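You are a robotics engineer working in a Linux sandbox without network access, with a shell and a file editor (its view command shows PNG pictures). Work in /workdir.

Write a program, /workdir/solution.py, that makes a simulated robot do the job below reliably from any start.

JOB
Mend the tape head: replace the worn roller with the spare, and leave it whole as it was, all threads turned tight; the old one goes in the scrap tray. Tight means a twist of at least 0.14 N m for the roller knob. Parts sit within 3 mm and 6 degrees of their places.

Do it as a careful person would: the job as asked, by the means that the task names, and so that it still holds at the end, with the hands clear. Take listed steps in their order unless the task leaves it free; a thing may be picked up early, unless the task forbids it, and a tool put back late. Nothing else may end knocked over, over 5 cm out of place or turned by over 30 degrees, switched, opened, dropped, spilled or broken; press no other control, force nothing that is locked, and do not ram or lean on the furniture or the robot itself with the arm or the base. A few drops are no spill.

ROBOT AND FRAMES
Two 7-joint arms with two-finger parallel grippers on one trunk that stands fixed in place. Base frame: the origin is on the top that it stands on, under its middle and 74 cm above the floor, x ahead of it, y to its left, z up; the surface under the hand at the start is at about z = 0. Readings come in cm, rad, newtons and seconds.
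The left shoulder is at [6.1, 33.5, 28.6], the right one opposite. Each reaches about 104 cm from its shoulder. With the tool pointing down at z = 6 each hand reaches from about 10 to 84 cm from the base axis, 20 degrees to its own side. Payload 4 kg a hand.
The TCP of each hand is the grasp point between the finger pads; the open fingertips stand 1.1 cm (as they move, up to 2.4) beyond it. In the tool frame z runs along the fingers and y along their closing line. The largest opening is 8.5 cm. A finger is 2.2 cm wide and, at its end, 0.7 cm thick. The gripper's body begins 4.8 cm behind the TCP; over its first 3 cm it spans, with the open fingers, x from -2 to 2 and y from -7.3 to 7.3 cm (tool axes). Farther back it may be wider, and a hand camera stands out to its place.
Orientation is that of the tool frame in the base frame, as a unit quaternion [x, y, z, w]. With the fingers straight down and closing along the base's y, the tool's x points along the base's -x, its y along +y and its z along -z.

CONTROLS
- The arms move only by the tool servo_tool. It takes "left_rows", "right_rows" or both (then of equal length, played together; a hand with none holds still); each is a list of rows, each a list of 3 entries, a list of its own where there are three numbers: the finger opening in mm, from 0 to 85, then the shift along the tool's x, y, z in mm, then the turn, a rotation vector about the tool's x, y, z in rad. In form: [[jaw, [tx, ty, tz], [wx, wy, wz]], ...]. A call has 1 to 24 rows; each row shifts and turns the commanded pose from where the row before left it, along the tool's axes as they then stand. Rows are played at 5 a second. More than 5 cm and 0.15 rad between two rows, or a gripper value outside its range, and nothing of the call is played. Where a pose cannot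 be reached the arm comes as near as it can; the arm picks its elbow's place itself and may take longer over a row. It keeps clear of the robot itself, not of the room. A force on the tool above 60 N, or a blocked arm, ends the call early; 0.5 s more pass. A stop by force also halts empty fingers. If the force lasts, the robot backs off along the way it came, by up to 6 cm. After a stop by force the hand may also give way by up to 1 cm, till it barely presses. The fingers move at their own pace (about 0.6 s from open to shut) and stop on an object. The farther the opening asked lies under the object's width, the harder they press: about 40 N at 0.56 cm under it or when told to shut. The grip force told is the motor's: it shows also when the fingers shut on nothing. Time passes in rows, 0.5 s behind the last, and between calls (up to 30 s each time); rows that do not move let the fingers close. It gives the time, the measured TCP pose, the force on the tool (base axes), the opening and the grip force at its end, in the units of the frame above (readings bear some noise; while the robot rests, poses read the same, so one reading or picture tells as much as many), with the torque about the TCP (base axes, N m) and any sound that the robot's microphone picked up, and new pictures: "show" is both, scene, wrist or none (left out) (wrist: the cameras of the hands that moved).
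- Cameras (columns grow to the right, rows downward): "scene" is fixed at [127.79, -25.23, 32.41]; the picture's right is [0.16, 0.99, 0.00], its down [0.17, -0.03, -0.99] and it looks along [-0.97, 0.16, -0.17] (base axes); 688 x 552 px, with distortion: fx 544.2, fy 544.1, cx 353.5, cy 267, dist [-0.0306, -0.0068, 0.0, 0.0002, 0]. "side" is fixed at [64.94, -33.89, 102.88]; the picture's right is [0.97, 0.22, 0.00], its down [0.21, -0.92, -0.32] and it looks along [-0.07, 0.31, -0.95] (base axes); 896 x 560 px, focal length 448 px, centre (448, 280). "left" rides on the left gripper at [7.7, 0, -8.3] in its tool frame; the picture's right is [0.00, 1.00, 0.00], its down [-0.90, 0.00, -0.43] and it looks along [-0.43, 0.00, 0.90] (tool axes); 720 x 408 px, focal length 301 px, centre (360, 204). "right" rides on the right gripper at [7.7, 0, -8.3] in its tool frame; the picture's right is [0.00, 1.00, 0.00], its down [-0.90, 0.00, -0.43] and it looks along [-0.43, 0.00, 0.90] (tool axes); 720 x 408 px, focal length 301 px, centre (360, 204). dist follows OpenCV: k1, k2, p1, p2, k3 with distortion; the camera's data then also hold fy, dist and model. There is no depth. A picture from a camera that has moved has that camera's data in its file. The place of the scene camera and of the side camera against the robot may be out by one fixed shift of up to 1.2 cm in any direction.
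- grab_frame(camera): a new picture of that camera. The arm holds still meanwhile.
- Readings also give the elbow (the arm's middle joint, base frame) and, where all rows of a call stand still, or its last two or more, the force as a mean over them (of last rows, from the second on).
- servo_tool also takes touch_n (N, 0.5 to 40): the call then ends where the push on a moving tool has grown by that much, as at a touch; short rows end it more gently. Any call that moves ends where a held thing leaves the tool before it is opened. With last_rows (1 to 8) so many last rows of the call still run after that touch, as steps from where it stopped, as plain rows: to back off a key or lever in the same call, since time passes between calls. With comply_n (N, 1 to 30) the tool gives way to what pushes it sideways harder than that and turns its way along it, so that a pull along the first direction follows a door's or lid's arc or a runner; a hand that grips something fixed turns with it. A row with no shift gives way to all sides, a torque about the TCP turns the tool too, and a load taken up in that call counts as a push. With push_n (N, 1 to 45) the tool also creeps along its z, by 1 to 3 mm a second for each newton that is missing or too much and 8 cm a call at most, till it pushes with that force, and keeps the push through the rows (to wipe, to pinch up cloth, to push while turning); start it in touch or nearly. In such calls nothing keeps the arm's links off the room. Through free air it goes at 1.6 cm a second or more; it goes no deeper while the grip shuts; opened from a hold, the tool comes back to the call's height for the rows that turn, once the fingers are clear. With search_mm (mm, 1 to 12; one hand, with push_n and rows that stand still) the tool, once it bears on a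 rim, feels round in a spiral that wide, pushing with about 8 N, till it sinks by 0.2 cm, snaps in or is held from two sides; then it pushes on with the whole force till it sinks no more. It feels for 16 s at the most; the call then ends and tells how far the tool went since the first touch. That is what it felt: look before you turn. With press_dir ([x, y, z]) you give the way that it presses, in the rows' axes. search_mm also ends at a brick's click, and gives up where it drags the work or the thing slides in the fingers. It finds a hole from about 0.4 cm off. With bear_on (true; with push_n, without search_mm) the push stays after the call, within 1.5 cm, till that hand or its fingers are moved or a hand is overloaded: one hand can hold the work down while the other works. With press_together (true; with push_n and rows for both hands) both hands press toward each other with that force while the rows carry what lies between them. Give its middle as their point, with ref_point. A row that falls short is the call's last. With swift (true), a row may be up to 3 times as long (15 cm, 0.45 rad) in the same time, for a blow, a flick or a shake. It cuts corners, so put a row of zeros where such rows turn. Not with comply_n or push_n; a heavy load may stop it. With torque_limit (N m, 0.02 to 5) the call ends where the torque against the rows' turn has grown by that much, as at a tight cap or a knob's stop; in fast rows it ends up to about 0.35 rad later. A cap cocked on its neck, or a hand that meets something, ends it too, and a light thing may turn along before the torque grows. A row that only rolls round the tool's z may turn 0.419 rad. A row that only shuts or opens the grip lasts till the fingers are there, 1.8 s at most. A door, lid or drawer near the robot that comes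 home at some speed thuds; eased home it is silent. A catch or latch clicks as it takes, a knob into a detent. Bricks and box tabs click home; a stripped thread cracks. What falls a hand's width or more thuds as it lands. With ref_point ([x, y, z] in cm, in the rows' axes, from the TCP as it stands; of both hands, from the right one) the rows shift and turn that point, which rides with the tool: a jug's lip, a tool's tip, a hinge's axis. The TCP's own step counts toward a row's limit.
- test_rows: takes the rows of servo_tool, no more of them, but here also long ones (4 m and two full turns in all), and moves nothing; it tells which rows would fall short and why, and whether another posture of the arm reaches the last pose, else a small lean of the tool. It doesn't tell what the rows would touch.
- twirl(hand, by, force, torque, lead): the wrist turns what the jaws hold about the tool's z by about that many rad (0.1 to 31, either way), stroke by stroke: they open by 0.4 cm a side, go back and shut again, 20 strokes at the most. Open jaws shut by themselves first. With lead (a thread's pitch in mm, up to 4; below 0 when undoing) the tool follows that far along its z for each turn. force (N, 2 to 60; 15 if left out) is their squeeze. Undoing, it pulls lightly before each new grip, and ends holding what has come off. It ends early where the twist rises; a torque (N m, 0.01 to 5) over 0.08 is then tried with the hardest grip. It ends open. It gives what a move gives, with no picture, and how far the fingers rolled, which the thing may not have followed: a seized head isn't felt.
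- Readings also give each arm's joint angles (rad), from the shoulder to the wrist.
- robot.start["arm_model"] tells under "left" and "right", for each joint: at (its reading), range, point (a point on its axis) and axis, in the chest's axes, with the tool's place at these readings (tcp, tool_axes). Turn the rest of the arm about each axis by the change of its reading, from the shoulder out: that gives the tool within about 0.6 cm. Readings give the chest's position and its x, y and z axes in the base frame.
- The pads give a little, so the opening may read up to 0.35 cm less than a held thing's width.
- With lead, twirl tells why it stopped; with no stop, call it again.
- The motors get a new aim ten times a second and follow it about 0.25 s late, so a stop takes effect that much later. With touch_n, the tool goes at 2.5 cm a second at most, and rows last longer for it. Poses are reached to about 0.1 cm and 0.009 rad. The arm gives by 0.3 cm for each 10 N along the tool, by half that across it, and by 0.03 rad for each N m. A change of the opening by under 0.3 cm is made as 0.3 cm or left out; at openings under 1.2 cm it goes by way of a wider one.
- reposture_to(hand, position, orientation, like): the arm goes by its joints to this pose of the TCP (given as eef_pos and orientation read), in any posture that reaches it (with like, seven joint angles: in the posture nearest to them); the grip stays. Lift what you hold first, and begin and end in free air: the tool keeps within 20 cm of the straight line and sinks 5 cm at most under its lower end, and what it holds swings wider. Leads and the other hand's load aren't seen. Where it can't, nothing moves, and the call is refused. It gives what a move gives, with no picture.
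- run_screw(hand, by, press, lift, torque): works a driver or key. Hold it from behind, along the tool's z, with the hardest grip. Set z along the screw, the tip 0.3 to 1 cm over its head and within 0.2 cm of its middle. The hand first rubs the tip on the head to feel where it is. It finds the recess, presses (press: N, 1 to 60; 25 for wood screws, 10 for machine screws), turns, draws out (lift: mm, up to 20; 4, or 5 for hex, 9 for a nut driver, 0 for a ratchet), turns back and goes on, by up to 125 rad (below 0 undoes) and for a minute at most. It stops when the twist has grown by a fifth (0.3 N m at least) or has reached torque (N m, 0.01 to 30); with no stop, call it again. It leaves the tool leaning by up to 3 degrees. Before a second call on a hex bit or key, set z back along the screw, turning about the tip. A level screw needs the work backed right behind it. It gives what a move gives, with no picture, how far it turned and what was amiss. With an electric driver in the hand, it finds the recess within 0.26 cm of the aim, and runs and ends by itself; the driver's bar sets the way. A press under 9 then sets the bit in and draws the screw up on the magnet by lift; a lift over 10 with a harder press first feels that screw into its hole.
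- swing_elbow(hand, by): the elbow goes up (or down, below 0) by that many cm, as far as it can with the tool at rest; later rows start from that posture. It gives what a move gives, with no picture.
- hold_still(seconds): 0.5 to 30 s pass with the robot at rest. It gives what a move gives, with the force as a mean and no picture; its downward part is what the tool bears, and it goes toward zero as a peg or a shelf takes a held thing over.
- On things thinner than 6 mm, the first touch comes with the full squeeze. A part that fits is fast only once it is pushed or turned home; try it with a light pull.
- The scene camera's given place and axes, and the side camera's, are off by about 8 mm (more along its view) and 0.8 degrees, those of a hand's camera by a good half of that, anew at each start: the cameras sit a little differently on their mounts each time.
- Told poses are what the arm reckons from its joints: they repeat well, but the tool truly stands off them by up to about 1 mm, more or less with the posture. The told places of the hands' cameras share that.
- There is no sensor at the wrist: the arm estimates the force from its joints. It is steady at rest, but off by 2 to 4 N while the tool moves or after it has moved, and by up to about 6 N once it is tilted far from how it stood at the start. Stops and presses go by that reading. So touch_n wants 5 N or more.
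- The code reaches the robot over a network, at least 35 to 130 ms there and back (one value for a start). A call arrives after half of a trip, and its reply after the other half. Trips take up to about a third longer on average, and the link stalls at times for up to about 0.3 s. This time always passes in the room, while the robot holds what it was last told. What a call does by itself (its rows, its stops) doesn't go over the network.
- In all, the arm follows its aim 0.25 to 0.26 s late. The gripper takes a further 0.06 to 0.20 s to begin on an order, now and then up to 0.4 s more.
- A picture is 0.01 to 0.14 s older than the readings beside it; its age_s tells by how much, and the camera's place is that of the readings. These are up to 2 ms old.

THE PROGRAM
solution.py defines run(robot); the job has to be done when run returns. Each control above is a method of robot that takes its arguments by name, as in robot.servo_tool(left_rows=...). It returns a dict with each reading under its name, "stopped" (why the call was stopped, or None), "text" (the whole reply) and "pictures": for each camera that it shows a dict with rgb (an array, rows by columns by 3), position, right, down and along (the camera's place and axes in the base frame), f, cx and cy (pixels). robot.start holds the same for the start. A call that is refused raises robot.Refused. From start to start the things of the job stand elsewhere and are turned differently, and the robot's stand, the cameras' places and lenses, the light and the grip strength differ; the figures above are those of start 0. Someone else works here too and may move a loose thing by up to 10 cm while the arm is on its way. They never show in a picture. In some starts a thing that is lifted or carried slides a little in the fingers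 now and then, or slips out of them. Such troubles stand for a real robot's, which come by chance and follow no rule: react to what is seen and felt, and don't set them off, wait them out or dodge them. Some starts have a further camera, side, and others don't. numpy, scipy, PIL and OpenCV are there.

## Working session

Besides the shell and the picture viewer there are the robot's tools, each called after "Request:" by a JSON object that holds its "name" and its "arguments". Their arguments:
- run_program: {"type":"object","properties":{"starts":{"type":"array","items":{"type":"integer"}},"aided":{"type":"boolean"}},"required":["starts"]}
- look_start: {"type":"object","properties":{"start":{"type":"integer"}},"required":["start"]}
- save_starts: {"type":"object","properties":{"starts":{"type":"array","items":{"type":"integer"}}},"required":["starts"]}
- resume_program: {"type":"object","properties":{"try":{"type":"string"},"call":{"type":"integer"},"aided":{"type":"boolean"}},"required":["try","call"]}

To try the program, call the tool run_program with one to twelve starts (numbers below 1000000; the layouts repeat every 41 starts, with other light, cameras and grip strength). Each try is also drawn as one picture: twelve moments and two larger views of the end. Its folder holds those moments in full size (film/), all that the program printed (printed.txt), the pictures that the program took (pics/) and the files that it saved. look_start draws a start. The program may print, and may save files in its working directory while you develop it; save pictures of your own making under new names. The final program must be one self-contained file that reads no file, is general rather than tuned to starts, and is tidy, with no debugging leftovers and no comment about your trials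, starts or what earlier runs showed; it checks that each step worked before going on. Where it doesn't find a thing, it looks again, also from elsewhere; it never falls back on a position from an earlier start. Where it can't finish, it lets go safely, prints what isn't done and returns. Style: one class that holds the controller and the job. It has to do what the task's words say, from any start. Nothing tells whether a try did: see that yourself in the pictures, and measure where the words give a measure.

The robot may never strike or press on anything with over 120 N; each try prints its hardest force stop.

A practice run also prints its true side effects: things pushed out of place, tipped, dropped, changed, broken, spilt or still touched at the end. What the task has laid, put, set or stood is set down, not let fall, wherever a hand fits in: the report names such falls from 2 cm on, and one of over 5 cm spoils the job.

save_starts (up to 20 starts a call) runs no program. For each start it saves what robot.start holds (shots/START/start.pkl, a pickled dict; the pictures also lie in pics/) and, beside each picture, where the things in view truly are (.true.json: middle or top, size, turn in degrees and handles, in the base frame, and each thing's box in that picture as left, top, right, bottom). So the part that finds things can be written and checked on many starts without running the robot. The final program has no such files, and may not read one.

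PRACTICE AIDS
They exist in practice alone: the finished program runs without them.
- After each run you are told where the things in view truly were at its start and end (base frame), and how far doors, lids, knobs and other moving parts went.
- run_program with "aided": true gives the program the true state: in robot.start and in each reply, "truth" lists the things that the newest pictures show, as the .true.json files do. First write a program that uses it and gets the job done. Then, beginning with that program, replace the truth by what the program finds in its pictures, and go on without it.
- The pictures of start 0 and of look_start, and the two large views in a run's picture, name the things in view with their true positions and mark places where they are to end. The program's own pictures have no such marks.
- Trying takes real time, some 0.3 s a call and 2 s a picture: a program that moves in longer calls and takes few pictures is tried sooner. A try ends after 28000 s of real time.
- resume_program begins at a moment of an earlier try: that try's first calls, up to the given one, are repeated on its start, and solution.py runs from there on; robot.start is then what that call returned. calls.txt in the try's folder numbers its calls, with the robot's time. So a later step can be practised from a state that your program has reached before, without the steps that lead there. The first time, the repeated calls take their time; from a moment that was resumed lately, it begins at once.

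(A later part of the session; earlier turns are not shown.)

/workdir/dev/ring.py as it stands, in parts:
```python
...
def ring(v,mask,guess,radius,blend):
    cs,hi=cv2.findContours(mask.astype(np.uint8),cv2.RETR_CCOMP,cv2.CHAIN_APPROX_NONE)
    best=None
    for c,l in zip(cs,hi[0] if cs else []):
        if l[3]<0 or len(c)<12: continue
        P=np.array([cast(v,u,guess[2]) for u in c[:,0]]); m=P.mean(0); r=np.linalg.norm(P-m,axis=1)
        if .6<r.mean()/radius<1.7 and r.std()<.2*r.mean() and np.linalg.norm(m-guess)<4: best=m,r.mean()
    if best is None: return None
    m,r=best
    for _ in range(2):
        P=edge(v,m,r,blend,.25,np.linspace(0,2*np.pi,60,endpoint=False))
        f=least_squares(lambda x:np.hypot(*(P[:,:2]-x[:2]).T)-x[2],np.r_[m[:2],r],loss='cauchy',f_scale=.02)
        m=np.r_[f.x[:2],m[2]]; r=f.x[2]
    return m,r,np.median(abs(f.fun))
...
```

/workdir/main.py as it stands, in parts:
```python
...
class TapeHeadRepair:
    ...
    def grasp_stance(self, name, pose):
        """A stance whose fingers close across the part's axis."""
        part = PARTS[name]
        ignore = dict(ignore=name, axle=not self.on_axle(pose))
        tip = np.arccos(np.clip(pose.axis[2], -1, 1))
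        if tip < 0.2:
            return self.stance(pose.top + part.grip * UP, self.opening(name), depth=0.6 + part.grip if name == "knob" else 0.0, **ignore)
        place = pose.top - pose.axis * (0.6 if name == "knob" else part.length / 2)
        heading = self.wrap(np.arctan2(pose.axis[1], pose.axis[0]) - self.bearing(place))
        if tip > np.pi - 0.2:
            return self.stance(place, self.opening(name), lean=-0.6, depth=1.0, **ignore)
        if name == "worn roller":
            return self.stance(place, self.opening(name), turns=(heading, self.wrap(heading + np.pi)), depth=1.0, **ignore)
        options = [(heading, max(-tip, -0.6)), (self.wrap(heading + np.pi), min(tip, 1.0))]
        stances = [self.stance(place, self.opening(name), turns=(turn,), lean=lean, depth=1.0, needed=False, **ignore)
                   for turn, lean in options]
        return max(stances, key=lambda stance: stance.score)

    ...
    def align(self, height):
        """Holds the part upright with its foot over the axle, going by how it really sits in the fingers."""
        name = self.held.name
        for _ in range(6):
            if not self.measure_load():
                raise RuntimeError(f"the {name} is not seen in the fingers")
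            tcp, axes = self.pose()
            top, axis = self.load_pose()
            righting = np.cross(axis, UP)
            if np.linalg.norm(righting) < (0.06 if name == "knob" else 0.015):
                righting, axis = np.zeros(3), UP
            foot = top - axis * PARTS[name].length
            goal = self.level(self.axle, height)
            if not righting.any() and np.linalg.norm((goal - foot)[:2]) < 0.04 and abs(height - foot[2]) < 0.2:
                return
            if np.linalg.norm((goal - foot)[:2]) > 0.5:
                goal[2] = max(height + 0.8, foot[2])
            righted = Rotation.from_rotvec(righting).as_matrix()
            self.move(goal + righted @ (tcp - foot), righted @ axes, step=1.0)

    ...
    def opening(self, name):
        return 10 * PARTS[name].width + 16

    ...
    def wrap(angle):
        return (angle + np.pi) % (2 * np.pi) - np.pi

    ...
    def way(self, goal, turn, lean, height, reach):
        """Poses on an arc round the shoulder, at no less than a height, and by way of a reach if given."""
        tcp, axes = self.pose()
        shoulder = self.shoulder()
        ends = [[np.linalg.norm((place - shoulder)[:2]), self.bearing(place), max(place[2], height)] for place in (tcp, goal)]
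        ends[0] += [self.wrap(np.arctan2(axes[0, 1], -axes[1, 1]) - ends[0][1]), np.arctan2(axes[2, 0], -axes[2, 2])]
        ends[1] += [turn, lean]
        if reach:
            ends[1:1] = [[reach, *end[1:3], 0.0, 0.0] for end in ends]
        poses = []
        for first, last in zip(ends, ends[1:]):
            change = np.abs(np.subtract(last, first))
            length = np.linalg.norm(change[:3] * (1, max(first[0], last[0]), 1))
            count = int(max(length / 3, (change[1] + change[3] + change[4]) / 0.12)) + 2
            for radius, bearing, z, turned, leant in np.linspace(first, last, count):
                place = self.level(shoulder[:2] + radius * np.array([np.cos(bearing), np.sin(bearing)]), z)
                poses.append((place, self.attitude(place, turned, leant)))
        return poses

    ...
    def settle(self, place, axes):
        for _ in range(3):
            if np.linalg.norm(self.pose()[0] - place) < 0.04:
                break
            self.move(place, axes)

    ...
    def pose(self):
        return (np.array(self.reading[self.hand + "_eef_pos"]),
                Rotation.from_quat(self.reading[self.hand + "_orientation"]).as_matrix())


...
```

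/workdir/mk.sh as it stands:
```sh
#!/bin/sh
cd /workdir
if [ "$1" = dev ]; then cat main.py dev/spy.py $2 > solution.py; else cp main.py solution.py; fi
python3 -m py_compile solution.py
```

```bash
cd /workdir; sed -n '1,200p' runs/013_start0/log.txt | cut -c1-210 | grep -vE "survey>scan|back_off" | sed -n '1,62p'; grep -n -A32 "fit_knob" runs/013_start13/log.txt | cut -c1-200 | sed -n '14,40p'
```

```text
1 survey>move servo left_=5 t2 p[53.88,6.87,41.95] F[-0.2,0.3,-1.1] Tz0.07 g8.51/0.1 q[-0.4,0.3,1.9,2.5]  
2 survey>move servo right=4 t3 p[46.34,-28.38,42.08] F[0.1,-1.0,0.2] Tz0.11 g8.51/0.1 q[-1.4,0.5,1.8,2.5]  
3 survey>unfold repos t11 p[28.09,63.93,41.98] F[-0.6,3.1,-2.0] Tz-0.27 g8.51/0.0 q[-0.0,0.0,1.7,-0.0]  
4 survey>unfold repos t19 p[28.12,-63.93,41.98] F[1.3,-0.5,-0.3] Tz-0.09 g8.51/0.0 q[-0.0,0.0,1.7,0.0]  
13 survey>travel servo left_=24 t38 p[37.76,59.3,41.84] F[-0.1,1.0,-2.0] Tz-0.26 g8.51/0.0 q[-0.2,0.0,1.5,-0.0]  
14 survey>travel servo left_=6 t39 p[28.1,63.96,42.02] F[0.6,1.9,-1.0] Tz-0.25 g8.51/0.1 q[-0.0,0.0,1.7,-0.0]  
23 survey>travel servo right=24 t58 p[37.61,-59.21,42.16] F[0.5,-0.7,-0.3] Tz0.04 g8.51/0.1 q[-0.1,0.0,1.5,-0.0]  
24 survey>travel servo right=6 t60 p[28.06,-63.93,42.1] F[0.3,-0.4,-0.2] Tz0.14 g8.51/0.0 q[0.0,0.0,1.7,-0.0]  
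      find_head [[41.03,-9.42,0.0],[58.09,-9.22,0.0]]
      find_tray {centre: [19.0,1.0,0.0]}
25 measure_head>travel servo right=24 t65 p[40.98,-9.26,21.07] F[-0.1,-0.1,0.4] Tz0.02 g8.51/0.1 q[-0.6,0.3,1.1,-0.3]  
26 measure_head>travel servo right=1 t66 p[40.95,-9.41,21.1] F[0.0,0.1,-0.4] Tz0.09 g8.51/0.1 q[-0.6,0.3,1.1,-0.3]  
27 measure_head>look [(spare,[59.8,-21.2,2.5],0,30.0),(roller,[41.5,-9.0,7.8],0,0.0),(worn r,[41.5,-9.0,4.3],0,0.0)]
      find_ring {top: [41.72,-8.8,9.25],axis: [0.03,0.05,1.0],radius: 0.55}
28 measure_head>travel servo right=15 t70 p[44.6,-5.92,17.0] F[0.3,-0.3,-0.3] Tz0.04 g8.51/0.1 q[-0.9,0.6,1.1,1.0]  
29 measure_head>look [(spare,[59.8,-21.2,2.5],0,30.0),(roller,[41.5,-9.0,7.8],0,0.0),(worn r,[41.5,-9.0,4.3],0,0.0)]
      find_ring {top: [41.46,-8.44,9.72],axis: [-0.0,-0.02,1.0],radius: 0.55}
30 measure_head>travel servo right=5 t72 p[41.42,-9.09,12.49] F[0.0,0.5,1.0] Tz0.08 g8.51/0.0 q[-0.9,0.7,1.0,0.9]  
31 measure_head>look [(spare,[59.8,-21.2,2.5],0,30.0),(roller,[41.5,-9.0,7.8],0,0.0),(worn r,[41.5,-9.0,4.3],0,0.0)]
      find_ring {top: [41.38,-8.52,9.51],axis: [0.0,-0.0,1.0],radius: 0.55}
32 measure_head>travel servo right=15 t75 p[41.72,-9.07,12.47] F[1.3,-0.9,0.8] Tz0.09 g8.51/0.0 q[-0.5,0.4,0.8,-0.3]  
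33 measure_head>look [(spare,[59.8,-21.2,2.5],0,30.0),(roller,[41.5,-9.0,7.8],0,0.0),(worn r,[41.5,-9.0,4.3],0,0.0)]
      find_ring {top: [41.69,-8.82,9.21],axis: [0.01,-0.0,1.0],radius: 0.56}
34 measure_head>travel servo right=15 t79 p[41.32,-9.04,12.45] F[0.3,-0.1,0.0] Tz0.13 g8.51/0.0 q[-0.1,0.1,0.8,-1.6]  
35 measure_head>look [(spare,[59.8,-21.2,2.5],0,30.0),(roller,[41.5,-9.0,7.8],0,0.0),(worn r,[41.5,-9.0,4.3],0,0.0)]
      find_ring {top: [41.62,-9.11,9.35],axis: [0.0,0.0,1.0],radius: 0.55}
36 measure_head>travel servo right=5 t81 p[38.3,-11.73,17.07] F[0.5,1.2,0.5] Tz-0.25 g8.51/0.0 q[-0.1,0.1,0.9,-1.6]  
37 measure_head>look [(spare,[59.8,-21.2,2.5],0,30.0),(roller,[41.5,-9.0,7.8],0,0.0),(worn r,[41.5,-9.0,4.3],0,0.0)]
      find_ring {top: [41.59,-9.16,9.47],axis: [-0.04,-0.01,1.0],radius: 0.55}
      stance {place: [58.09,-9.22,14.0],turn: 0.0,lean: 0.0,room: 9.06,score: 1.2}
38 measure_head>hover>travel servo right=16 t85 p[58.16,-9.13,13.87] F[0.1,-0.2,0.4] Tz0.15 g8.51/0.0 q[-0.4,0.3,1.2,-0.2]  
39 measure_head>look [(spare,[59.8,-21.2,2.5],0,30.0),(roller,[41.5,-9.0,7.8],0,0.0),(worn r,[41.5,-9.0,4.3],0,0.0)]
      find_ring {top: [58.55,-8.84,8.66],axis: [-0.0,0.0,1.0],radius: 0.55}
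40 unscrew_knob>straddle_knob>reach>set_jaw servo right=2 t86 p[58.14,-9.14,13.87] F[0.0,-0.1,0.3] Tz0.15 g4.52/0.0 q[-0.4,0.3,1.2,-0.2]  
41 unscrew_knob>straddle_knob>reach>travel servo right=8 t89 p[41.44,-8.96,14.51] F[0.7,-1.3,0.2] Tz0.07 g4.52/0.0 q[-0.5,0.3,0.9,-0.3]  
42 unscrew_knob>straddle_knob>reach>move servo right=11 touch=8 t92 p[41.56,-8.8,9.42] F[0.7,0.1,-0.2] Tz0.16 g4.52/0.1 q[-0.4,0.4,0.8,-0.3]  
43 unscrew_knob>straddle_knob>reach>settle>move servo right=1 t92 p[41.57,-8.88,9.54] F[0.5,0.2,-0.4] Tz0.24 g4.52/0.0 q[-0.4,0.4,0.8,-0.3]  
44 unscrew_knob>straddle_knob>reach>settle>move servo right=1 t93 p[41.55,-8.89,9.5] F[0.5,0.1,-0.7] Tz0.24 g4.52/0.0 q[-0.4,0.4,0.8,-0.3]  
45 unscrew_knob>straddle_knob>reach>settle>move servo right=1 t94 p[41.43,-8.89,9.5] F[0.4,0.4,-0.7] Tz0.15 g4.52/0.0 q[-0.4,0.4,0.8,-0.3]  
46 unscrew_knob>straddle_knob>travel servo right=3 t95 p[41.55,-8.9,9.48] F[0.2,0.2,-0.5] Tz0.25 g4.52/0.1 q[-0.4,0.4,0.8,-0.3]  
47 unscrew_knob>straddle_knob>settle>move servo right=1 t96 p[41.49,-8.82,9.48] F[0.4,0.0,-0.5] Tz0.06 g4.52/0.1 q[-0.4,0.4,0.8,-0.4]  
48 unscrew_knob>straddle_knob>settle>move servo right=1 t97 p[41.5,-8.8,9.49] F[0.3,-0.4,-0.7] Tz-0.01 g4.52/0.2 q[-0.4,0.4,0.8,-0.3]  
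49 unscrew_knob>straddle_knob>settle>move servo right=1 t97 p[41.57,-8.93,9.5] F[0.6,-0.2,-0.9] Tz0.15 g4.52/0.1 q[-0.4,0.4,0.8,-0.3]  
50 unscrew_knob twirl by=-13.0 lead=-1.0 t164 p[41.46,-8.94,9.8] F[0.6,0.7,0.5] Tz0.13 g4.29/0.0 q[-1.1,0.9,1.1,2.7]  fingers rolled: -13.003 | strokes: 6
51 unscrew_knob>straddle_knob>travel servo right=24 t167 p[41.4,-8.99,9.71] F[0.1,-0.3,-1.2] Tz0.08 g4.56/0.0 q[-2.0,1.5,2.0,3.1]  
## unscrew_knob: the arm falls short
55 unscrew_knob>straddle_knob>reach>set_jaw servo right=2 t174 p[41.42,-8.99,13.99] F[0.9,-0.1,-1.2] Tz0.0 g4.48/0.1 q[-2.1,1.4,2.0,3.1]  
56 unscrew_knob>straddle_knob>reach>travel servo right=19 t174 p[41.29,-8.96,13.96] F[1.0,0.3,-1.0] Tz0.12 g4.48/0.0 q[-2.1,1.4,2.0,3.1]  
## unscrew_knob: the arm falls short
60 unscrew_knob>straddle_knob>reach>set_jaw servo right=2 t179 p[41.29,-8.96,13.96] F[1.0,0.3,-0.9] Tz0.12 g4.48/0.1 q[-2.1,1.4,2.0,3.1]  
61 unscrew_knob>straddle_knob>reach>travel servo right=19 t180 p[41.31,-8.97,13.96] F[0.9,0.2,-0.7] Tz0.19 g4.48/0.1 q[-2.1,1.4,2.0,3.1]  
## unscrew_knob: the arm falls short
65 unscrew_knob>straddle_knob>reach>set_jaw servo right=2 t186 p[41.29,-8.99,14.01] F[0.7,-0.3,-0.7] Tz0.18 g4.48/0.1 q[-2.1,1.4,2.0,3.1]  
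66 unscrew_knob>straddle_knob>reach>travel servo right=19 t187 p[41.18,-8.96,14.0] F[0.7,-0.5,-1.0] Tz0.15 g4.48/0.1 q[-2.1,1.4,2.0,3.1]  
## unscrew_knob: the arm falls short
69 unscrew_knob>straddle_knob>reach>set_jaw servo right=2 t191 p[41.19,-8.96,14.0] F[0.8,-0.4,-0.7] Tz0.16 g4.48/0.0 q[-2.1,1.4,2.0,3.1]  
70 unscrew_knob>straddle_knob>reach>travel servo right=19 t192 p[41.07,-8.97,13.99] F[0.5,-0.4,-0.6] Tz0.02 g4.48/0.0 q[-2.1,1.4,2.0,3.1]  
## unscrew_knob: the arm falls short
73 unscrew_knob>straddle_knob>reach>set_jaw servo right=2 t196 p[41.08,-8.97,14.0] F[0.6,-0.4,-0.6] Tz0.02 g4.48/0.0 q[-2.1,1.4,2.0,3.1]  
74 unscrew_knob>straddle_knob>reach>travel servo right=19 t197 p[40.99,-8.92,13.99] F[0.5,-0.5,-0.9] Tz0.05 g4.48/0.0 q[-2.1,1.4,2.0,3.1]  
## unscrew_knob: the arm falls short
## Not done: unscrew the knob; set the knob aside; put the worn roller in the tray; fit the spare; screw the knob tight.
203:161 fit_knob>start_thread>fetch>pick>drift>look [(spare,[68.6,9.0,4.3],0,26.0),(roller,[60.9,16.0,0.9],0,19.0),(worn r,[89.2,-2.1,2.9],0,144.0)]
204-      find_ring {top: [60.93,16.05,1.94],axis: [0.05,-0.01,1.0],radius: 0.55}
205-      drift 0.03
206:162 fit_knob>start_thread>fetch>pick>move servo left_=12 touch=8 t453 p[60.84,16.03,4.17] F[-0.1,0.5,0.8] Tz0.16 g4.48/0.1 q[0.2,-0.2,0.9,0.2]  
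207:163 fit_knob>start_thread>fetch>pick>settle>move servo left_=1 t453 p[60.85,16.03,4.01] F[0.1,0.8,0.8] Tz0.07 g4.48/0.0 q[0.2,-0.2,0.9,0.2]  
208:164 fit_knob>start_thread>fetch>pick>settle>move servo left_=1 t454 p[60.76,16.09,4.18] F[1.1,0.7,-0.5] Tz0.02 g4.48/0.0 q[0.2,-0.2,0.9,0.1]  
209:165 fit_knob>start_thread>fetch>pick>settle>move servo left_=1 t455 p[60.88,15.98,4.01] F[-0.8,0.5,-0.5] Tz-0.09 g4.48/0.0 q[0.2,-0.2,0.9,0.1]  
210:166 fit_knob>start_thread>fetch>pick>drift>look [(spare,[68.6,9.0,4.3],0,26.0),(roller,[60.9,16.0,0.9],0,19.0),(worn r,[89.2,-2.1,2.9],0,144.0)]
211-      find_ring {top: [60.82,16.06,1.68],axis: [-0.01,0.01,1.0],radius: 0.56}
212-      drift 0.01
213:167 fit_knob>start_thread>fetch>pick>set_jaw servo left_=2 t456 p[60.87,15.98,4.02] F[-0.9,0.4,-0.6] Tz-0.08 g3.39/0.1 q[0.2,-0.2,0.9,0.1]  
214:168 fit_knob>start_thread>fetch>pick>set_jaw servo left_=2 t458 p[60.87,15.98,4.01] F[-0.9,0.5,-0.5] Tz-0.08 g2.69/0.0 q[0.2,-0.2,0.9,0.1]  
215:169 fit_knob>start_thread>fetch>pick>move servo left_=3 t459 p[60.82,16.08,4.65] F[-0.1,0.5,-1.6] Tz-0.29 g2.69/0.0 q[0.2,-0.2,0.9,0.1]  
216:170 fit_knob>start_thread>fetch>pick>squeeze>set_jaw servo left_=2 t460 p[60.83,16.07,4.65] F[-0.2,0.7,-1.5] Tz-0.29 g2.07/0.0 q[0.2,-0.2,0.9,0.1]  
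217:171 fit_knob>start_thread>fetch>pick>move servo left_=3 t461 p[60.81,16.11,7.12] F[-0.1,0.7,-0.3] Tz-0.1 g2.07/0.0 q[0.2,-0.2,1.0,0.1]  
218:## fit_knob: the part is no longer in the fingers
219-172 back_off hold_ secon=1.0 t463 p[60.8,16.11,7.11] F[-0.1,0.6,-0.2] Tz-0.1 g2.07/0.0 q[0.2,-0.2,1.0,0.1]  
220-173 back_off>set_jaw servo left_=2 t464 p[60.8,16.11,7.11] F[0.0,0.5,-0.2] Tz-0.1 g4.48/0.1 q[0.2,-0.2,1.0,0.1]  
221-174 back_off>move servo left_=14 touch=15 t468 p[60.82,16.09,14.02] F[-0.4,0.2,-0.6] Tz-0.36 g4.48/0.1 q[0.2,-0.2,1.1,0.1]  
222:175 fit_knob>locate>inspect>set_jaw servo left_=2 t469 p[60.81,16.1,13.93] F[-0.2,0.4,-0.6] Tz-0.24 g8.48/0.0 q[0.2,-0.2,1.1,0.1]  
223:176 fit_knob>locate>inspect>hover>travel servo left_=4 t470 p[62.02,19.93,14.03] F[0.1,-0.1,0.0] Tz-0.02 g8.48/0.0 q[0.2,-0.2,1.1,0.1]  
224:177 fit_knob>locate>inspect>look [(spare,[68.6,9.0,4.3],0,26.0),(roller,[60.9,16.0,0.9],0,19.0),(worn r,[89.2,-2.1,2.9],0,144.0)]
225:178 fit_knob>locate>inspect>hover>travel servo left_=5 t472 p[59.59,12.19,14.02] F[0.3,0.8,-0.5] Tz-0.15 g8.48/0.0 q[0.2,-0.2,1.1,0.1]  
226:179 fit_knob>locate>inspect>look [(spare,[68.6,9.0,4.3],0,26.0),(roller,[60.9,16.0,0.9],0,19.0),(worn r,[89.2,-2.1,2.9],0,144.0)]
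227-      find_ring {top: [60.82,16.07,1.68],axis: [0.01,0.0,1.0],radius: 0.56}
228:180 fit_knob>start_thread>fetch>pick>locate>inspect>hover>travel servo left_=5 t474 p[62.07,19.95,14.03] F[-0.8,1.3,-0.6] Tz0.02 g8.48/0.1 q[0.3,-0.2,1.1,0.1]  
229:181 fit_knob>start_thread>fetch>pick>locate>inspect>look [(spare,[68.6,9.0,4.3],0,26.0),(roller,[60.9,16.0,0.9],0,19.0),(worn r,[89.2,-2.1,2.9],0,144.0)]
```

```bash
cd /workdir && python3 - <<'E'
s=open('main.py').read()
s=s.replace('''self.opening(name), depth=0.6 + part.grip if name == "knob" else 0.0, **ignore)''','''self.opening(name), **ignore)''')
s=s.replace('''        ends[0] += [self.wrap(np.arctan2(axes[0, 1], -axes[1, 1]) - ends[0][1]), np.arctan2(axes[2, 0], -axes[2, 2])]
''','''        wound = self.reading[self.hand + "_joint angles"][6] * (1 if self.hand == "right" else -1)
        ends[0] += [wound + self.wrap(np.arctan2(axes[0, 1], -axes[1, 1]) - ends[0][1] - wound),
                    np.arctan2(axes[2, 0], -axes[2, 2])]
''')
s=s.replace('''        for _ in range(3):
            if np.linalg.norm(self.pose()[0] - place) < 0.04:
                break
''','''        for _ in range(2):
            if np.linalg.norm(self.pose()[0] - place) < 0.09:
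                break
''')
s=s.replace("np.linalg.norm((goal - foot)[:2]) < 0.04 and","np.linalg.norm((goal - foot)[:2]) < 0.06 and")
open('main.py','w').write(s)
E
./mk.sh dev; awk '/^5[0-9] .*twirl/{f=1} /fit_knob/{f=0} f' runs/013_start13/log.txt | grep -vE "settle|set_jaw" | sed -E 's/servo left_=/r/; s/ q\[.*\]//; s/(scrap_worn_roller|unscrew_knob|park_knob|fit_spare)>//' | cut -c1-150
```

```text
50 unscrew_knob twirl by=-13.0 lead=-1.0 t166 p[68.56,9.0,9.79] F[-1.3,0.3,-0.7] Tz0.0 g4.2/0.1  fingers rolled: -12.409 | strokes: 6
51 straddle_knob>travel r24 t171 p[68.47,9.14,9.63] F[-0.2,0.8,-0.4] Tz-0.15 g4.51/0.0  
52 straddle_knob>travel r3 t172 p[68.43,9.08,9.43] F[-0.2,1.3,0.7] Tz-0.05 g4.51/0.1  
56 unscrew_knob twirl by=-13.0 lead=-1.0 t247 p[68.53,9.0,9.81] F[-0.4,0.1,-0.6] Tz-0.03 g4.2/0.1  fingers rolled: -13.003 | strokes: 6
57 straddle_knob>travel r6 t249 p[68.42,9.13,9.54] F[-0.6,0.6,-0.7] Tz-0.14 g4.51/0.0  
61 unscrew_knob twirl by=-13.0 lead=-1.0 t308 p[68.38,9.04,10.45] F[0.6,0.9,0.2] Tz-0.18 g2.88/38.8 STOP it has come off its thread and is still held 
63 move r9 touch=10 t312 p[68.37,9.03,12.95] F[0.3,0.3,-0.5] Tz-0.04 g2.88/39.1  
      stance {place: [61.0,16.0,3.5],turn: 0.0,lean: 0.0,room: 2.4,score: 1.2}
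64 set_aside>put_down>travel r24 t318 p[62.23,15.02,16.05] F[0.3,0.8,-0.5] Tz-0.13 g2.88/39.3  
65 set_aside>put_down>travel r8 t320 p[60.92,15.99,8.9] F[0.1,0.1,0.2] Tz0.07 g2.88/38.7  
66 set_aside>put_down>measure_load>look [(spare,[45.3,8.9,2.5],0,15.0),(roller,[60.8,16.0,7.3],0,19.0),(worn r,[68.5,9.0,4.3],0,180.0)]
      find_ring {top: [60.73,16.09,8.14],axis: [-0.0,-0.0,1.0],radius: 0.56}
67 set_aside>put_down>lower_to>move r24 touch=5 t325 p[60.89,15.94,4.08] F[-0.1,0.5,0.2] Tz0.21 g2.88/38.5  
68 set_aside>put_down>lower_to>move r16 touch=5 t328 p[60.95,15.97,2.44] F[-0.1,0.6,1.7] Tz0.09 g2.88/38.8 STOP stopped in row 12 (left hand): the for
69 set_aside>put_down>measure_load>look [(spare,[45.3,8.9,2.5],0,15.0),(roller,[60.9,16.0,0.9],0,19.0),(worn r,[68.5,9.0,4.3],0,180.0)]
      find_ring {top: [60.76,16.07,1.65],axis: [-0.0,-0.0,1.0],radius: 0.56}
72 set_aside>put_down>release>move r5 t332 p[60.92,16.06,8.49] F[-0.8,0.5,-0.9] Tz-0.19 g4.45/0.0  
74 locate>inspect>hover>travel r5 t335 p[61.94,19.91,13.97] F[-0.3,-0.4,0.5] Tz0.0 g8.48/0.0  
75 locate>inspect>look [(spare,[45.3,8.9,2.5],0,15.0),(roller,[60.9,16.0,0.9],0,19.0),(worn r,[68.5,9.0,4.3],0,180.0)]
76 locate>inspect>hover>travel r5 t337 p[59.61,12.19,14.0] F[0.4,1.3,0.3] Tz-0.01 g8.48/0.2  
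77 locate>inspect>look [(spare,[45.3,8.9,2.5],0,15.0),(roller,[60.9,16.0,0.9],0,19.0),(worn r,[68.5,9.0,4.3],0,180.0)]
      find_ring {top: [60.85,16.07,1.72],axis: [0.01,-0.01,1.0],radius: 0.55}
      stance {place: [88.0,-1.0,5.3],turn: -0.6,lean: 0.9,room: 0.99,score: -0.36}
      stance {place: [68.44,9.11,5.3],turn: 0.0,lean: 0.9,room: 1.54,score: 1.2}
79 pull_worn_roller>reach>travel r11 t342 p[68.45,9.19,10.28] F[-0.3,0.3,1.2] Tz-0.12 g5.6/0.0  
80 pull_worn_roller>reach>move r10 touch=8 t344 p[68.42,9.11,5.31] F[-1.9,-0.1,1.3] Tz0.11 g5.6/0.1  
82 pull_worn_roller>move r6 touch=12 t348 p[68.46,9.05,6.79] F[0.5,0.7,-0.8] Tz-0.36 g3.92/38.0  
83 pull_worn_roller>move r9 t350 p[68.48,9.19,13.36] F[0.5,0.9,-0.6] Tz-0.38 g3.92/38.3  
      stance {place: [88.0,-1.0,17.0],turn: 0.0,lean: 0.7,room: 10.69,score: 0.1}
84 locate_tray>hover>travel r11 t353 p[87.86,-1.08,16.95] F[-0.5,-0.2,-0.8] Tz-0.01 g3.84/36.1  
85 locate_tray>look [(spare,[45.3,8.9,2.5],0,15.0),(roller,[60.9,16.0,0.9],0,19.0),(worn r,[87.6,-1.0,15.8],9,173.0)]
86 locate_tray>scan>travel r24 t359 p[32.24,8.35,41.85] F[-0.1,1.1,-1.1] Tz-0.1 g3.84/35.9  
87 locate_tray>scan>travel r1 t360 p[32.27,8.44,42.04] F[0.9,0.5,-0.5] Tz-0.05 g3.84/35.3  
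88 locate_tray>scan>look [(spare,[45.3,8.9,2.5],0,15.0),(roller,[60.9,16.0,0.9],0,19.0),(worn r,[31.5,9.2,41.4],55,164.0)]
89 locate_tray>scan>travel r9 t362 p[45.46,21.75,41.87] F[-0.6,-0.1,-0.7] Tz-0.03 g3.84/36.0  
90 locate_tray>scan>look [(spare,[45.3,8.9,2.5],0,15.0),(roller,[60.9,16.0,0.9],0,19.0),(worn r,[44.5,22.0,41.1],49,-173.0)]
91 locate_tray>scan>travel r8 t365 p[45.41,21.57,42.05] F[0.2,1.2,-0.9] Tz-0.41 g3.84/36.1  
92 locate_tray>scan>look [(spare,[45.3,8.9,2.5],0,15.0),(roller,[60.9,16.0,0.9],0,19.0),(worn r,[45.0,21.7,40.5],5,179.0)]
      find_tray {centre: [89.0,-2.0,0.0]}
      stance {place: [89.0,-2.0,3.9],turn: -0.5,lean: 0.89,room: 0.75,score: 0.71}
93 put_down>travel r22 t370 p[89.06,-1.87,9.26] F[1.3,-0.8,0.3] Tz-0.14 g3.84/35.9  
94 put_down>measure_load>look [(spare,[45.3,8.9,2.5],0,15.0),(roller,[60.9,16.0,0.9],0,19.0),(worn r,[89.0,-1.7,7.7],6,144.0)]
      find_ring {top: [88.75,-1.41,10.14],axis: [-0.01,0.03,1.0],radius: 0.87}
95 put_down>lower_to>move r24 touch=5 t376 p[89.16,-2.0,4.63] F[1.7,0.1,2.0] Tz-0.09 g3.84/35.2 STOP stopped in row 24 (left hand): the force on the t
96 put_down>measure_load>look [(spare,[45.3,8.9,2.5],0,15.0),(roller,[60.9,16.0,0.9],0,19.0),(worn r,[89.1,-1.9,3.1],6,144.0)]
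      find_ring {top: [88.83,-1.55,5.54],axis: [-0.01,0.03,1.0],radius: 0.87}
99 put_down>release>move r5 t380 p[89.11,-2.01,10.62] F[1.4,-0.9,0.9] Tz-0.18 g5.63/0.0  
101 locate>inspect>hover>travel r9 t385 p[90.45,2.2,13.88] F[-0.1,0.3,-0.3] Tz0.06 g8.51/0.0  
102 locate>inspect>look [(spare,[45.3,8.9,2.5],0,15.0),(roller,[60.9,16.0,0.9],0,19.0),(worn r,[89.2,-2.1,2.9],0,144.0)]
103 locate>inspect>hover>travel r5 t387 p[87.21,-5.39,14.14] F[-1.3,-0.1,0.2] Tz-0.27 g8.51/0.0  
104 locate>inspect>look [(spare,[45.3,8.9,2.5],0,15.0),(roller,[60.9,16.0,0.9],0,19.0),(worn r,[89.2,-2.1,2.9],0,144.0)]
      find_ring {top: [89.17,-1.98,5.31],axis: [-0.01,0.01,1.0],radius: 0.89}
105 locate>inspect>hover>travel r17 t392 p[47.64,12.29,14.08] F[-0.2,0.5,-0.1] Tz-0.07 g8.51/0.1  
106 locate>inspect>look [(spare,[45.3,8.9,2.5],0,15.0),(roller,[60.9,16.0,0.9],0,19.0),(worn r,[89.2,-2.1,2.9],0,144.0)]
107 locate>inspect>hover>travel r5 t394 p[43.51,5.52,14.0] F[1.4,-0.1,-0.3] Tz-0.04 g8.51/0.0  
108 locate>inspect>look [(spare,[45.3,8.9,2.5],0,15.0),(roller,[60.9,16.0,0.9],0,19.0),(worn r,[89.2,-2.1,2.9],0,144.0)]
      find_ring {top: [45.28,9.04,5.02],axis: [-0.0,0.02,1.0],radius: 0.88}
109 fetch>pick>locate>inspect>hover>travel r5 t395 p[47.39,12.48,13.97] F[-0.4,-0.1,-0.9] Tz-0.19 g8.51/0.1  
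110 fetch>pick>locate>inspect>look [(spare,[45.3,8.9,2.5],0,15.0),(roller,[60.9,16.0,0.9],0,19.0),(worn r,[89.2,-2.1,2.9],0,144.0)]
111 fetch>pick>locate>inspect>hover>travel r5 t397 p[43.13,5.6,13.99] F[0.3,0.4,-0.4] Tz-0.01 g8.51/0.1  
112 fetch>pick>locate>inspect>look [(spare,[45.3,8.9,2.5],0,15.0),(roller,[60.9,16.0,0.9],0,19.0),(worn r,[89.2,-2.1,2.9],0,144.0)]
      find_ring {top: [45.31,9.01,5.06],axis: [-0.0,0.02,1.0],radius: 0.87}
      stance {place: [45.31,9.01,3.56],turn: 0.0,lean: 0.0,room: 2.03,score: 1.2}
114 fetch>pick>travel r4 t400 p[45.35,9.01,9.62] F[-0.3,1.5,0.3] Tz0.13 g5.63/0.1  
115 fetch>pick>drift>look [(spare,[45.3,8.9,2.5],0,15.0),(roller,[60.9,16.0,0.9],0,19.0),(worn r,[89.2,-2.1,2.9],0,144.0)]
      find_ring {top: [45.32,9.01,5.1],axis: [0.0,0.01,1.0],radius: 0.87}
      drift 0.02
116 fetch>pick>move r13 touch=8 t403 p[45.38,9.07,3.38] F[0.2,1.0,0.3] Tz0.19 g5.63/0.0  
120 fetch>pick>drift>look [(spare,[45.3,8.9,2.5],0,15.0),(roller,[60.9,16.0,0.9],0,19.0),(worn r,[89.2,-2.1,2.9],0,144.0)]
      find_ring {top: [45.28,9.04,5.01],axis: [0.0,0.01,1.0],radius: 0.87}
      drift 0.02
123 fetch>pick>move r2 t409 p[45.3,9.02,4.12] F[0.6,0.5,-1.3] Tz-0.17 g3.89/1.8  
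125 fetch>pick>move r3 t412 p[45.27,9.03,6.66] F[0.8,0.1,-2.5] Tz-0.21 g3.89/35.9  
126 fetch>pick>measure_load>look [(spare,[45.3,9.0,5.6],0,15.0),(roller,[60.9,16.0,0.9],0,19.0),(worn r,[89.2,-2.1,2.9],0,144.0)]
      find_ring None
      stance {place: [68.44,9.11,5.3],turn: 0.0,lean: -0.01,room: 1.4,score: 1.2}
127 travel r15 t415 p[68.45,9.09,14.42] F[-0.6,0.7,-0.8] Tz-0.23 g3.84/35.3  
128 align>measure_load>look [(spare,[68.4,9.1,12.6],0,24.0),(roller,[60.9,16.0,0.9],0,19.0),(worn r,[89.2,-2.1,2.9],0,144.0)]
      find_ring {top: [68.37,9.15,15.13],axis: [0.01,-0.01,1.0],radius: 0.87}
129 align>move r2 t417 p[68.5,9.06,12.59] F[0.9,0.5,-0.4] Tz-0.01 g3.84/35.4  
130 align>measure_load>look [(spare,[68.5,9.0,10.8],1,24.0),(roller,[60.9,16.0,0.9],0,19.0),(worn r,[89.2,-2.1,2.9],0,144.0)]
      find_ring {top: [68.42,9.17,13.33],axis: [0.0,0.0,1.0],radius: 0.87}
131 align>move r1 t418 p[68.57,8.99,12.56] F[1.0,1.3,-1.0] Tz-0.23 g3.84/35.1  
132 align>measure_load>look [(spare,[68.6,9.0,10.8],1,24.0),(roller,[60.9,16.0,0.9],0,19.0),(worn r,[89.2,-2.1,2.9],0,144.0)]
      find_ring {top: [68.49,9.07,13.3],axis: [0.0,0.0,1.0],radius: 0.87}
133 align>move r1 t418 p[68.48,9.06,12.52] F[0.8,-0.5,-1.0] Tz-0.15 g3.84/35.2  
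134 align>measure_load>look [(spare,[68.5,9.0,10.8],1,24.0),(roller,[60.9,16.0,0.9],0,19.0),(worn r,[89.2,-2.1,2.9],0,144.0)]
      find_ring {top: [68.45,9.16,13.31],axis: [0.01,0.0,1.0],radius: 0.86}
135 align>move r1 t419 p[68.48,8.91,12.52] F[0.6,-0.2,0.1] Tz-0.26 g3.84/35.9  
136 align>measure_load>look [(spare,[68.5,8.9,10.8],1,24.0),(roller,[60.9,16.0,0.9],0,19.0),(worn r,[89.2,-2.1,2.9],0,144.0)]
      find_ring {top: [68.42,8.99,13.25],axis: [0.0,0.0,1.0],radius: 0.87}
137 align>move r1 t420 p[68.47,9.09,12.59] F[0.0,-0.5,-0.7] Tz-0.3 g3.84/35.0  
138 align>measure_load>look [(spare,[68.5,9.0,10.8],1,24.0),(roller,[60.9,16.0,0.9],0,19.0),(worn r,[89.2,-2.1,2.9],0,144.0)]
      find_ring {top: [68.42,9.16,13.32],axis: [0.0,0.0,1.0],radius: 0.87}
139 align>move r1 t421 p[68.46,9.08,12.57] F[0.1,-0.6,-0.8] Tz-0.29 g3.84/35.3  
140 lower_to>move r24 touch=6 t426 p[68.51,9.01,8.68] F[-0.2,1.9,-2.0] Tz-0.23 g3.84/34.8 STOP stopped in row 22 (left hand): the force on the tool ch
141 lower_to>move r15 touch=14 compl=4 t430 p[68.55,9.01,6.07] F[-2.3,2.1,3.0] Tz-0.08 g3.84/35.8  
142 measure_load>look [(spare,[68.6,9.0,4.3],0,26.0),(roller,[60.9,16.0,0.9],0,19.0),(worn r,[89.2,-2.1,2.9],0,144.0)]
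      find_ring {top: [68.76,9.0,7.04],axis: [0.04,-0.02,1.0],radius: 0.84}
145 release>move r5 t434 p[68.58,8.97,11.88] F[-0.7,0.0,-0.7] Tz-0.26 g5.6/0.0  
147 locate>inspect>hover>travel r4 t437 p[70.12,12.81,14.07] F[0.3,-0.3,-0.2] Tz-0.06 g8.48/0.0  
148 locate>inspect>look [(spare,[68.6,9.0,4.3],0,26.0),(roller,[60.9,16.0,0.9],0,19.0),(worn r,[89.2,-2.1,2.9],0,144.0)]
149 locate>inspect>hover>travel r5 t439 p[67.18,5.27,13.89] F[0.0,1.5,-1.1] Tz-0.25 g8.48/0.1  
150 locate>inspect>look [(spare,[68.6,9.0,4.3],0,26.0),(roller,[60.9,16.0,0.9],0,19.0),(worn r,[89.2,-2.1,2.9],0,144.0)]
      find_ring {top: [68.52,9.08,6.81],axis: [0.01,0.01,1.0],radius: 0.88}
```

Request:
{"name": "run_program", "arguments": {"starts": [0,1,13,19,5,37], "aided": true}}

```text
start 0: the program ran to its end; ended at 515 s after 206 calls; force stops 0; side effects: none; picture: runs/014_start0/film.png
truly, at the start (base frame, cm): spare middle [59.8, -21.2, 2.5], turned 30.0 degrees; wiping roller middle [58.5, -9.0, 4.3], turned 0.0 degrees; roller knob middle [41.5, -9.0, 7.8], turned 0.0 degrees; roller knob middle [58.5, -9.0, 7.8], turned 0.0 degrees; worn roller middle [41.5, -9.0, 4.3], turned 0.0 degrees; scrap tray top [19.8, 1.0, 0.4], turned 29.0 degrees; tape head leaflet middle [53.6, 25.3, 13.3], turned 11.0 degrees; scrap tray middle [19.8, 1.0, 1.5], turned 29.0 degrees
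truly, at the end (base frame, cm): spare middle [49.6, -15.8, 2.5], turned -10.0 degrees; wiping roller middle [58.5, -9.0, 4.3], turned 0.0 degrees; roller knob middle [37.1, -18.0, 0.9], turned -139.0 degrees; roller knob middle [58.5, -9.0, 7.8], turned 0.0 degrees; worn roller middle [20.1, 0.8, 2.9], turned 33.0 degrees; scrap tray top [19.8, 1.0, 0.4], turned 29.0 degrees
fit_spare: stopped in row 5 (right hand): the held thing left the tool; the commanded pose
fit_spare: stopped in row 7 (right hand): the held thing left the tool; the commanded pose
fit_spare: stopped in row 3 (right hand): the held thing left the tool; the commanded pose
fit_spare: the spare is not seen in the fingers
fit_spare: the spare is not seen in the fingers
fit_spare: the spare is not seen in the fingers
Not done: fit the spare; screw the knob tight.

start 1: the program ran to its end; ended at 631 s after 188 calls; force stops 0; side effects: none; picture: runs/014_start1/film.png
truly, at the start (base frame, cm): spare middle [65.7, -19.8, 2.5], turned -148.0 degrees; wiping roller middle [63.5, -9.0, 4.3], turned 0.0 degrees; roller knob middle [46.5, -9.0, 7.8], turned 0.0 degrees; roller knob middle [63.5, -9.0, 7.8], turned 0.0 degrees; worn roller middle [46.5, -9.0, 4.3], turned 0.0 degrees; scrap tray top [25.5, 0.7, 0.4], turned 29.0 degrees; tape head leaflet middle [60.4, 19.3, 13.3], turned -3.0 degrees; scrap tray middle [25.5, 0.7, 1.5], turned 29.0 degrees
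truly, at the end (base frame, cm): spare middle [46.5, -9.0, 4.3], turned -130.0 degrees; wiping roller middle [63.5, -9.0, 4.3], turned 0.0 degrees; roller knob middle [46.5, -9.0, 7.8], turned -66.0 degrees; roller knob middle [63.5, -9.0, 7.8], turned 0.0 degrees; worn roller middle [25.1, 1.1, 2.9], turned 37.0 degrees; scrap tray top [25.5, 0.7, 0.4], turned 29.0 degrees
fit_spare: the spare is not seen in the fingers
The knob held a twist of 0.43 N m.
The tape head is mended.

start 13: the program ran to its end; ended at 668 s after 188 calls; force stops 0; side effects: none; picture: runs/014_start13/film.png
truly, at the start (base frame, cm): spare middle [45.3, 8.9, 2.5], turned 15.0 degrees; wiping roller middle [51.5, 9.0, 4.3], turned -180.0 degrees; roller knob middle [68.5, 9.0, 7.8], turned 180.0 degrees; roller knob middle [51.5, 9.0, 7.8], turned 180.0 degrees; worn roller middle [68.5, 9.0, 4.3], turned 180.0 degrees; scrap tray top [88.5, -1.7, 0.4], turned 172.0 degrees; tape head leaflet middle [67.7, -27.2, 13.3], turned 167.0 degrees
truly, at the end (base frame, cm): spare middle [68.5, 9.0, 4.3], turned 24.0 degrees; wiping roller middle [51.5, 9.0, 4.3], turned -180.0 degrees; roller knob middle [68.5, 9.0, 7.8], turned 110.0 degrees; roller knob middle [51.5, 9.0, 7.8], turned 180.0 degrees; worn roller middle [89.1, -1.8, 2.9], turned 150.0 degrees; scrap tray top [88.6, -1.8, 0.4], turned 172.0 degrees
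fit_knob: the thread has not caught
The knob held a twist of 0.48 N m.
The tape head is mended.

start 19: the program ran to its end; ended at 386 s after 104 calls; force stops 0; side effects: none; picture: runs/014_start19/film.png
truly, at the start (base frame, cm): spare middle [7.7, -11.0, 2.5], turned -47.0 degrees; wiping roller middle [21.0, -8.5, 4.3], turned -90.0 degrees; roller knob middle [21.0, 8.5, 7.8], turned -90.0 degrees; roller knob middle [21.0, -8.5, 7.8], turned -90.0 degrees; worn roller middle [21.0, 8.5, 4.3], turned -90.0 degrees; scrap tray top [22.7, 26.4, 0.4], turned -92.0 degrees; tape head leaflet middle [50.6, -6.0, 13.3], turned -105.0 degrees; scrap tray middle [22.7, 26.4, 1.5], turned -92.0 degrees
truly, at the end (base frame, cm): spare middle [7.7, -11.0, 2.5], turned -47.0 degrees; wiping roller middle [21.0, -8.5, 4.3], turned -90.0 degrees; roller knob middle [11.0, 10.0, 0.9], turned 157.0 degrees; roller knob middle [21.0, -8.5, 7.8], turned -90.0 degrees; worn roller middle [23.2, 26.2, 2.9], turned -104.0 degrees; scrap tray top [22.7, 26.4, 0.4], turned -92.0 degrees; tape head leaflet middle [50.6, -6.0, 13.3], turned -105.0 degrees
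fit_spare: the arm falls short
fit_spare: the arm falls short
fit_spare: the arm falls short
fit_spare: the arm falls short
fit_spare: the arm falls short
fit_spare: the arm falls short
Not done: fit the spare; screw the knob tight.

start 5: the program ran to its end; ended at 836 s after 328 calls; force stops 0; side effects: none; picture: runs/014_start5/film.png
truly, at the start (base frame, cm): spare middle [88.7, -10.3, 2.5], turned 98.0 degrees; wiping roller middle [63.5, -14.0, 4.3], turned 0.0 degrees; roller knob middle [46.5, -14.0, 7.8], turned 0.0 degrees; roller knob middle [63.5, -14.0, 7.8], turned 0.0 degrees; worn roller middle [46.5, -14.0, 4.3], turned 0.0 degrees; scrap tray top [28.2, -7.4, 0.4], turned -22.0 degrees; tape head leaflet middle [54.6, 18.5, 13.3], turned 15.0 degrees; scrap tray middle [28.2, -7.4, 1.5], turned -22.0 degrees
truly, at the end (base frame, cm): spare middle [46.6, -14.0, 4.3], turned 70.0 degrees; wiping roller middle [63.5, -14.0, 4.3], turned 0.0 degrees; roller knob middle [46.5, -14.0, 7.8], turned -50.0 degrees; roller knob middle [63.5, -14.0, 7.8], turned 0.0 degrees; worn roller middle [28.2, -7.9, 2.9], turned 23.0 degrees; scrap tray top [28.2, -7.4, 0.4], turned -22.0 degrees
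fit_spare: stopped in row 5 (right hand): the held thing left the tool; the commanded pose
fit_spare: stopped in row 5 (right hand): the held thing left the tool; the commanded pose
fit_spare: stopped in row 5 (right hand): the held thing left the tool; the commanded pose
The knob held a twist of 0.54 N m.
The tape head is mended.

start 37: the program ran to its end; ended at 648 s after 182 calls; force stops 0; side effects: none; picture: runs/014_start37/film.png
truly, at the start (base frame, cm): spare middle [55.5, -21.0, 2.5], turned -7.0 degrees; wiping roller middle [68.5, -14.0, 4.3], turned 0.0 degrees; roller knob middle [51.5, -14.0, 7.8], turned 0.0 degrees; roller knob middle [68.5, -14.0, 7.8], turned 0.0 degrees; worn roller middle [51.5, -14.0, 4.3], turned 0.0 degrees; scrap tray top [36.3, -2.2, 0.4], turned 19.0 degrees; scrap tray middle [36.3, -2.2, 1.5], turned 19.0 degrees; tape head leaflet middle [71.8, 21.4, 13.3], turned -2.0 degrees
truly, at the end (base frame, cm): spare middle [51.6, -14.0, 4.3], turned 25.0 degrees; wiping roller middle [68.5, -14.0, 4.3], turned 0.0 degrees; roller knob middle [51.5, -14.0, 7.8], turned -27.0 degrees; roller knob middle [68.5, -14.0, 7.8], turned 0.0 degrees; worn roller middle [36.0, -2.9, 2.9], turned 34.0 degrees; scrap tray top [36.3, -2.2, 0.4], turned 19.0 degrees
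The knob held a twist of 0.41 N m.
The tape head is mended.
```

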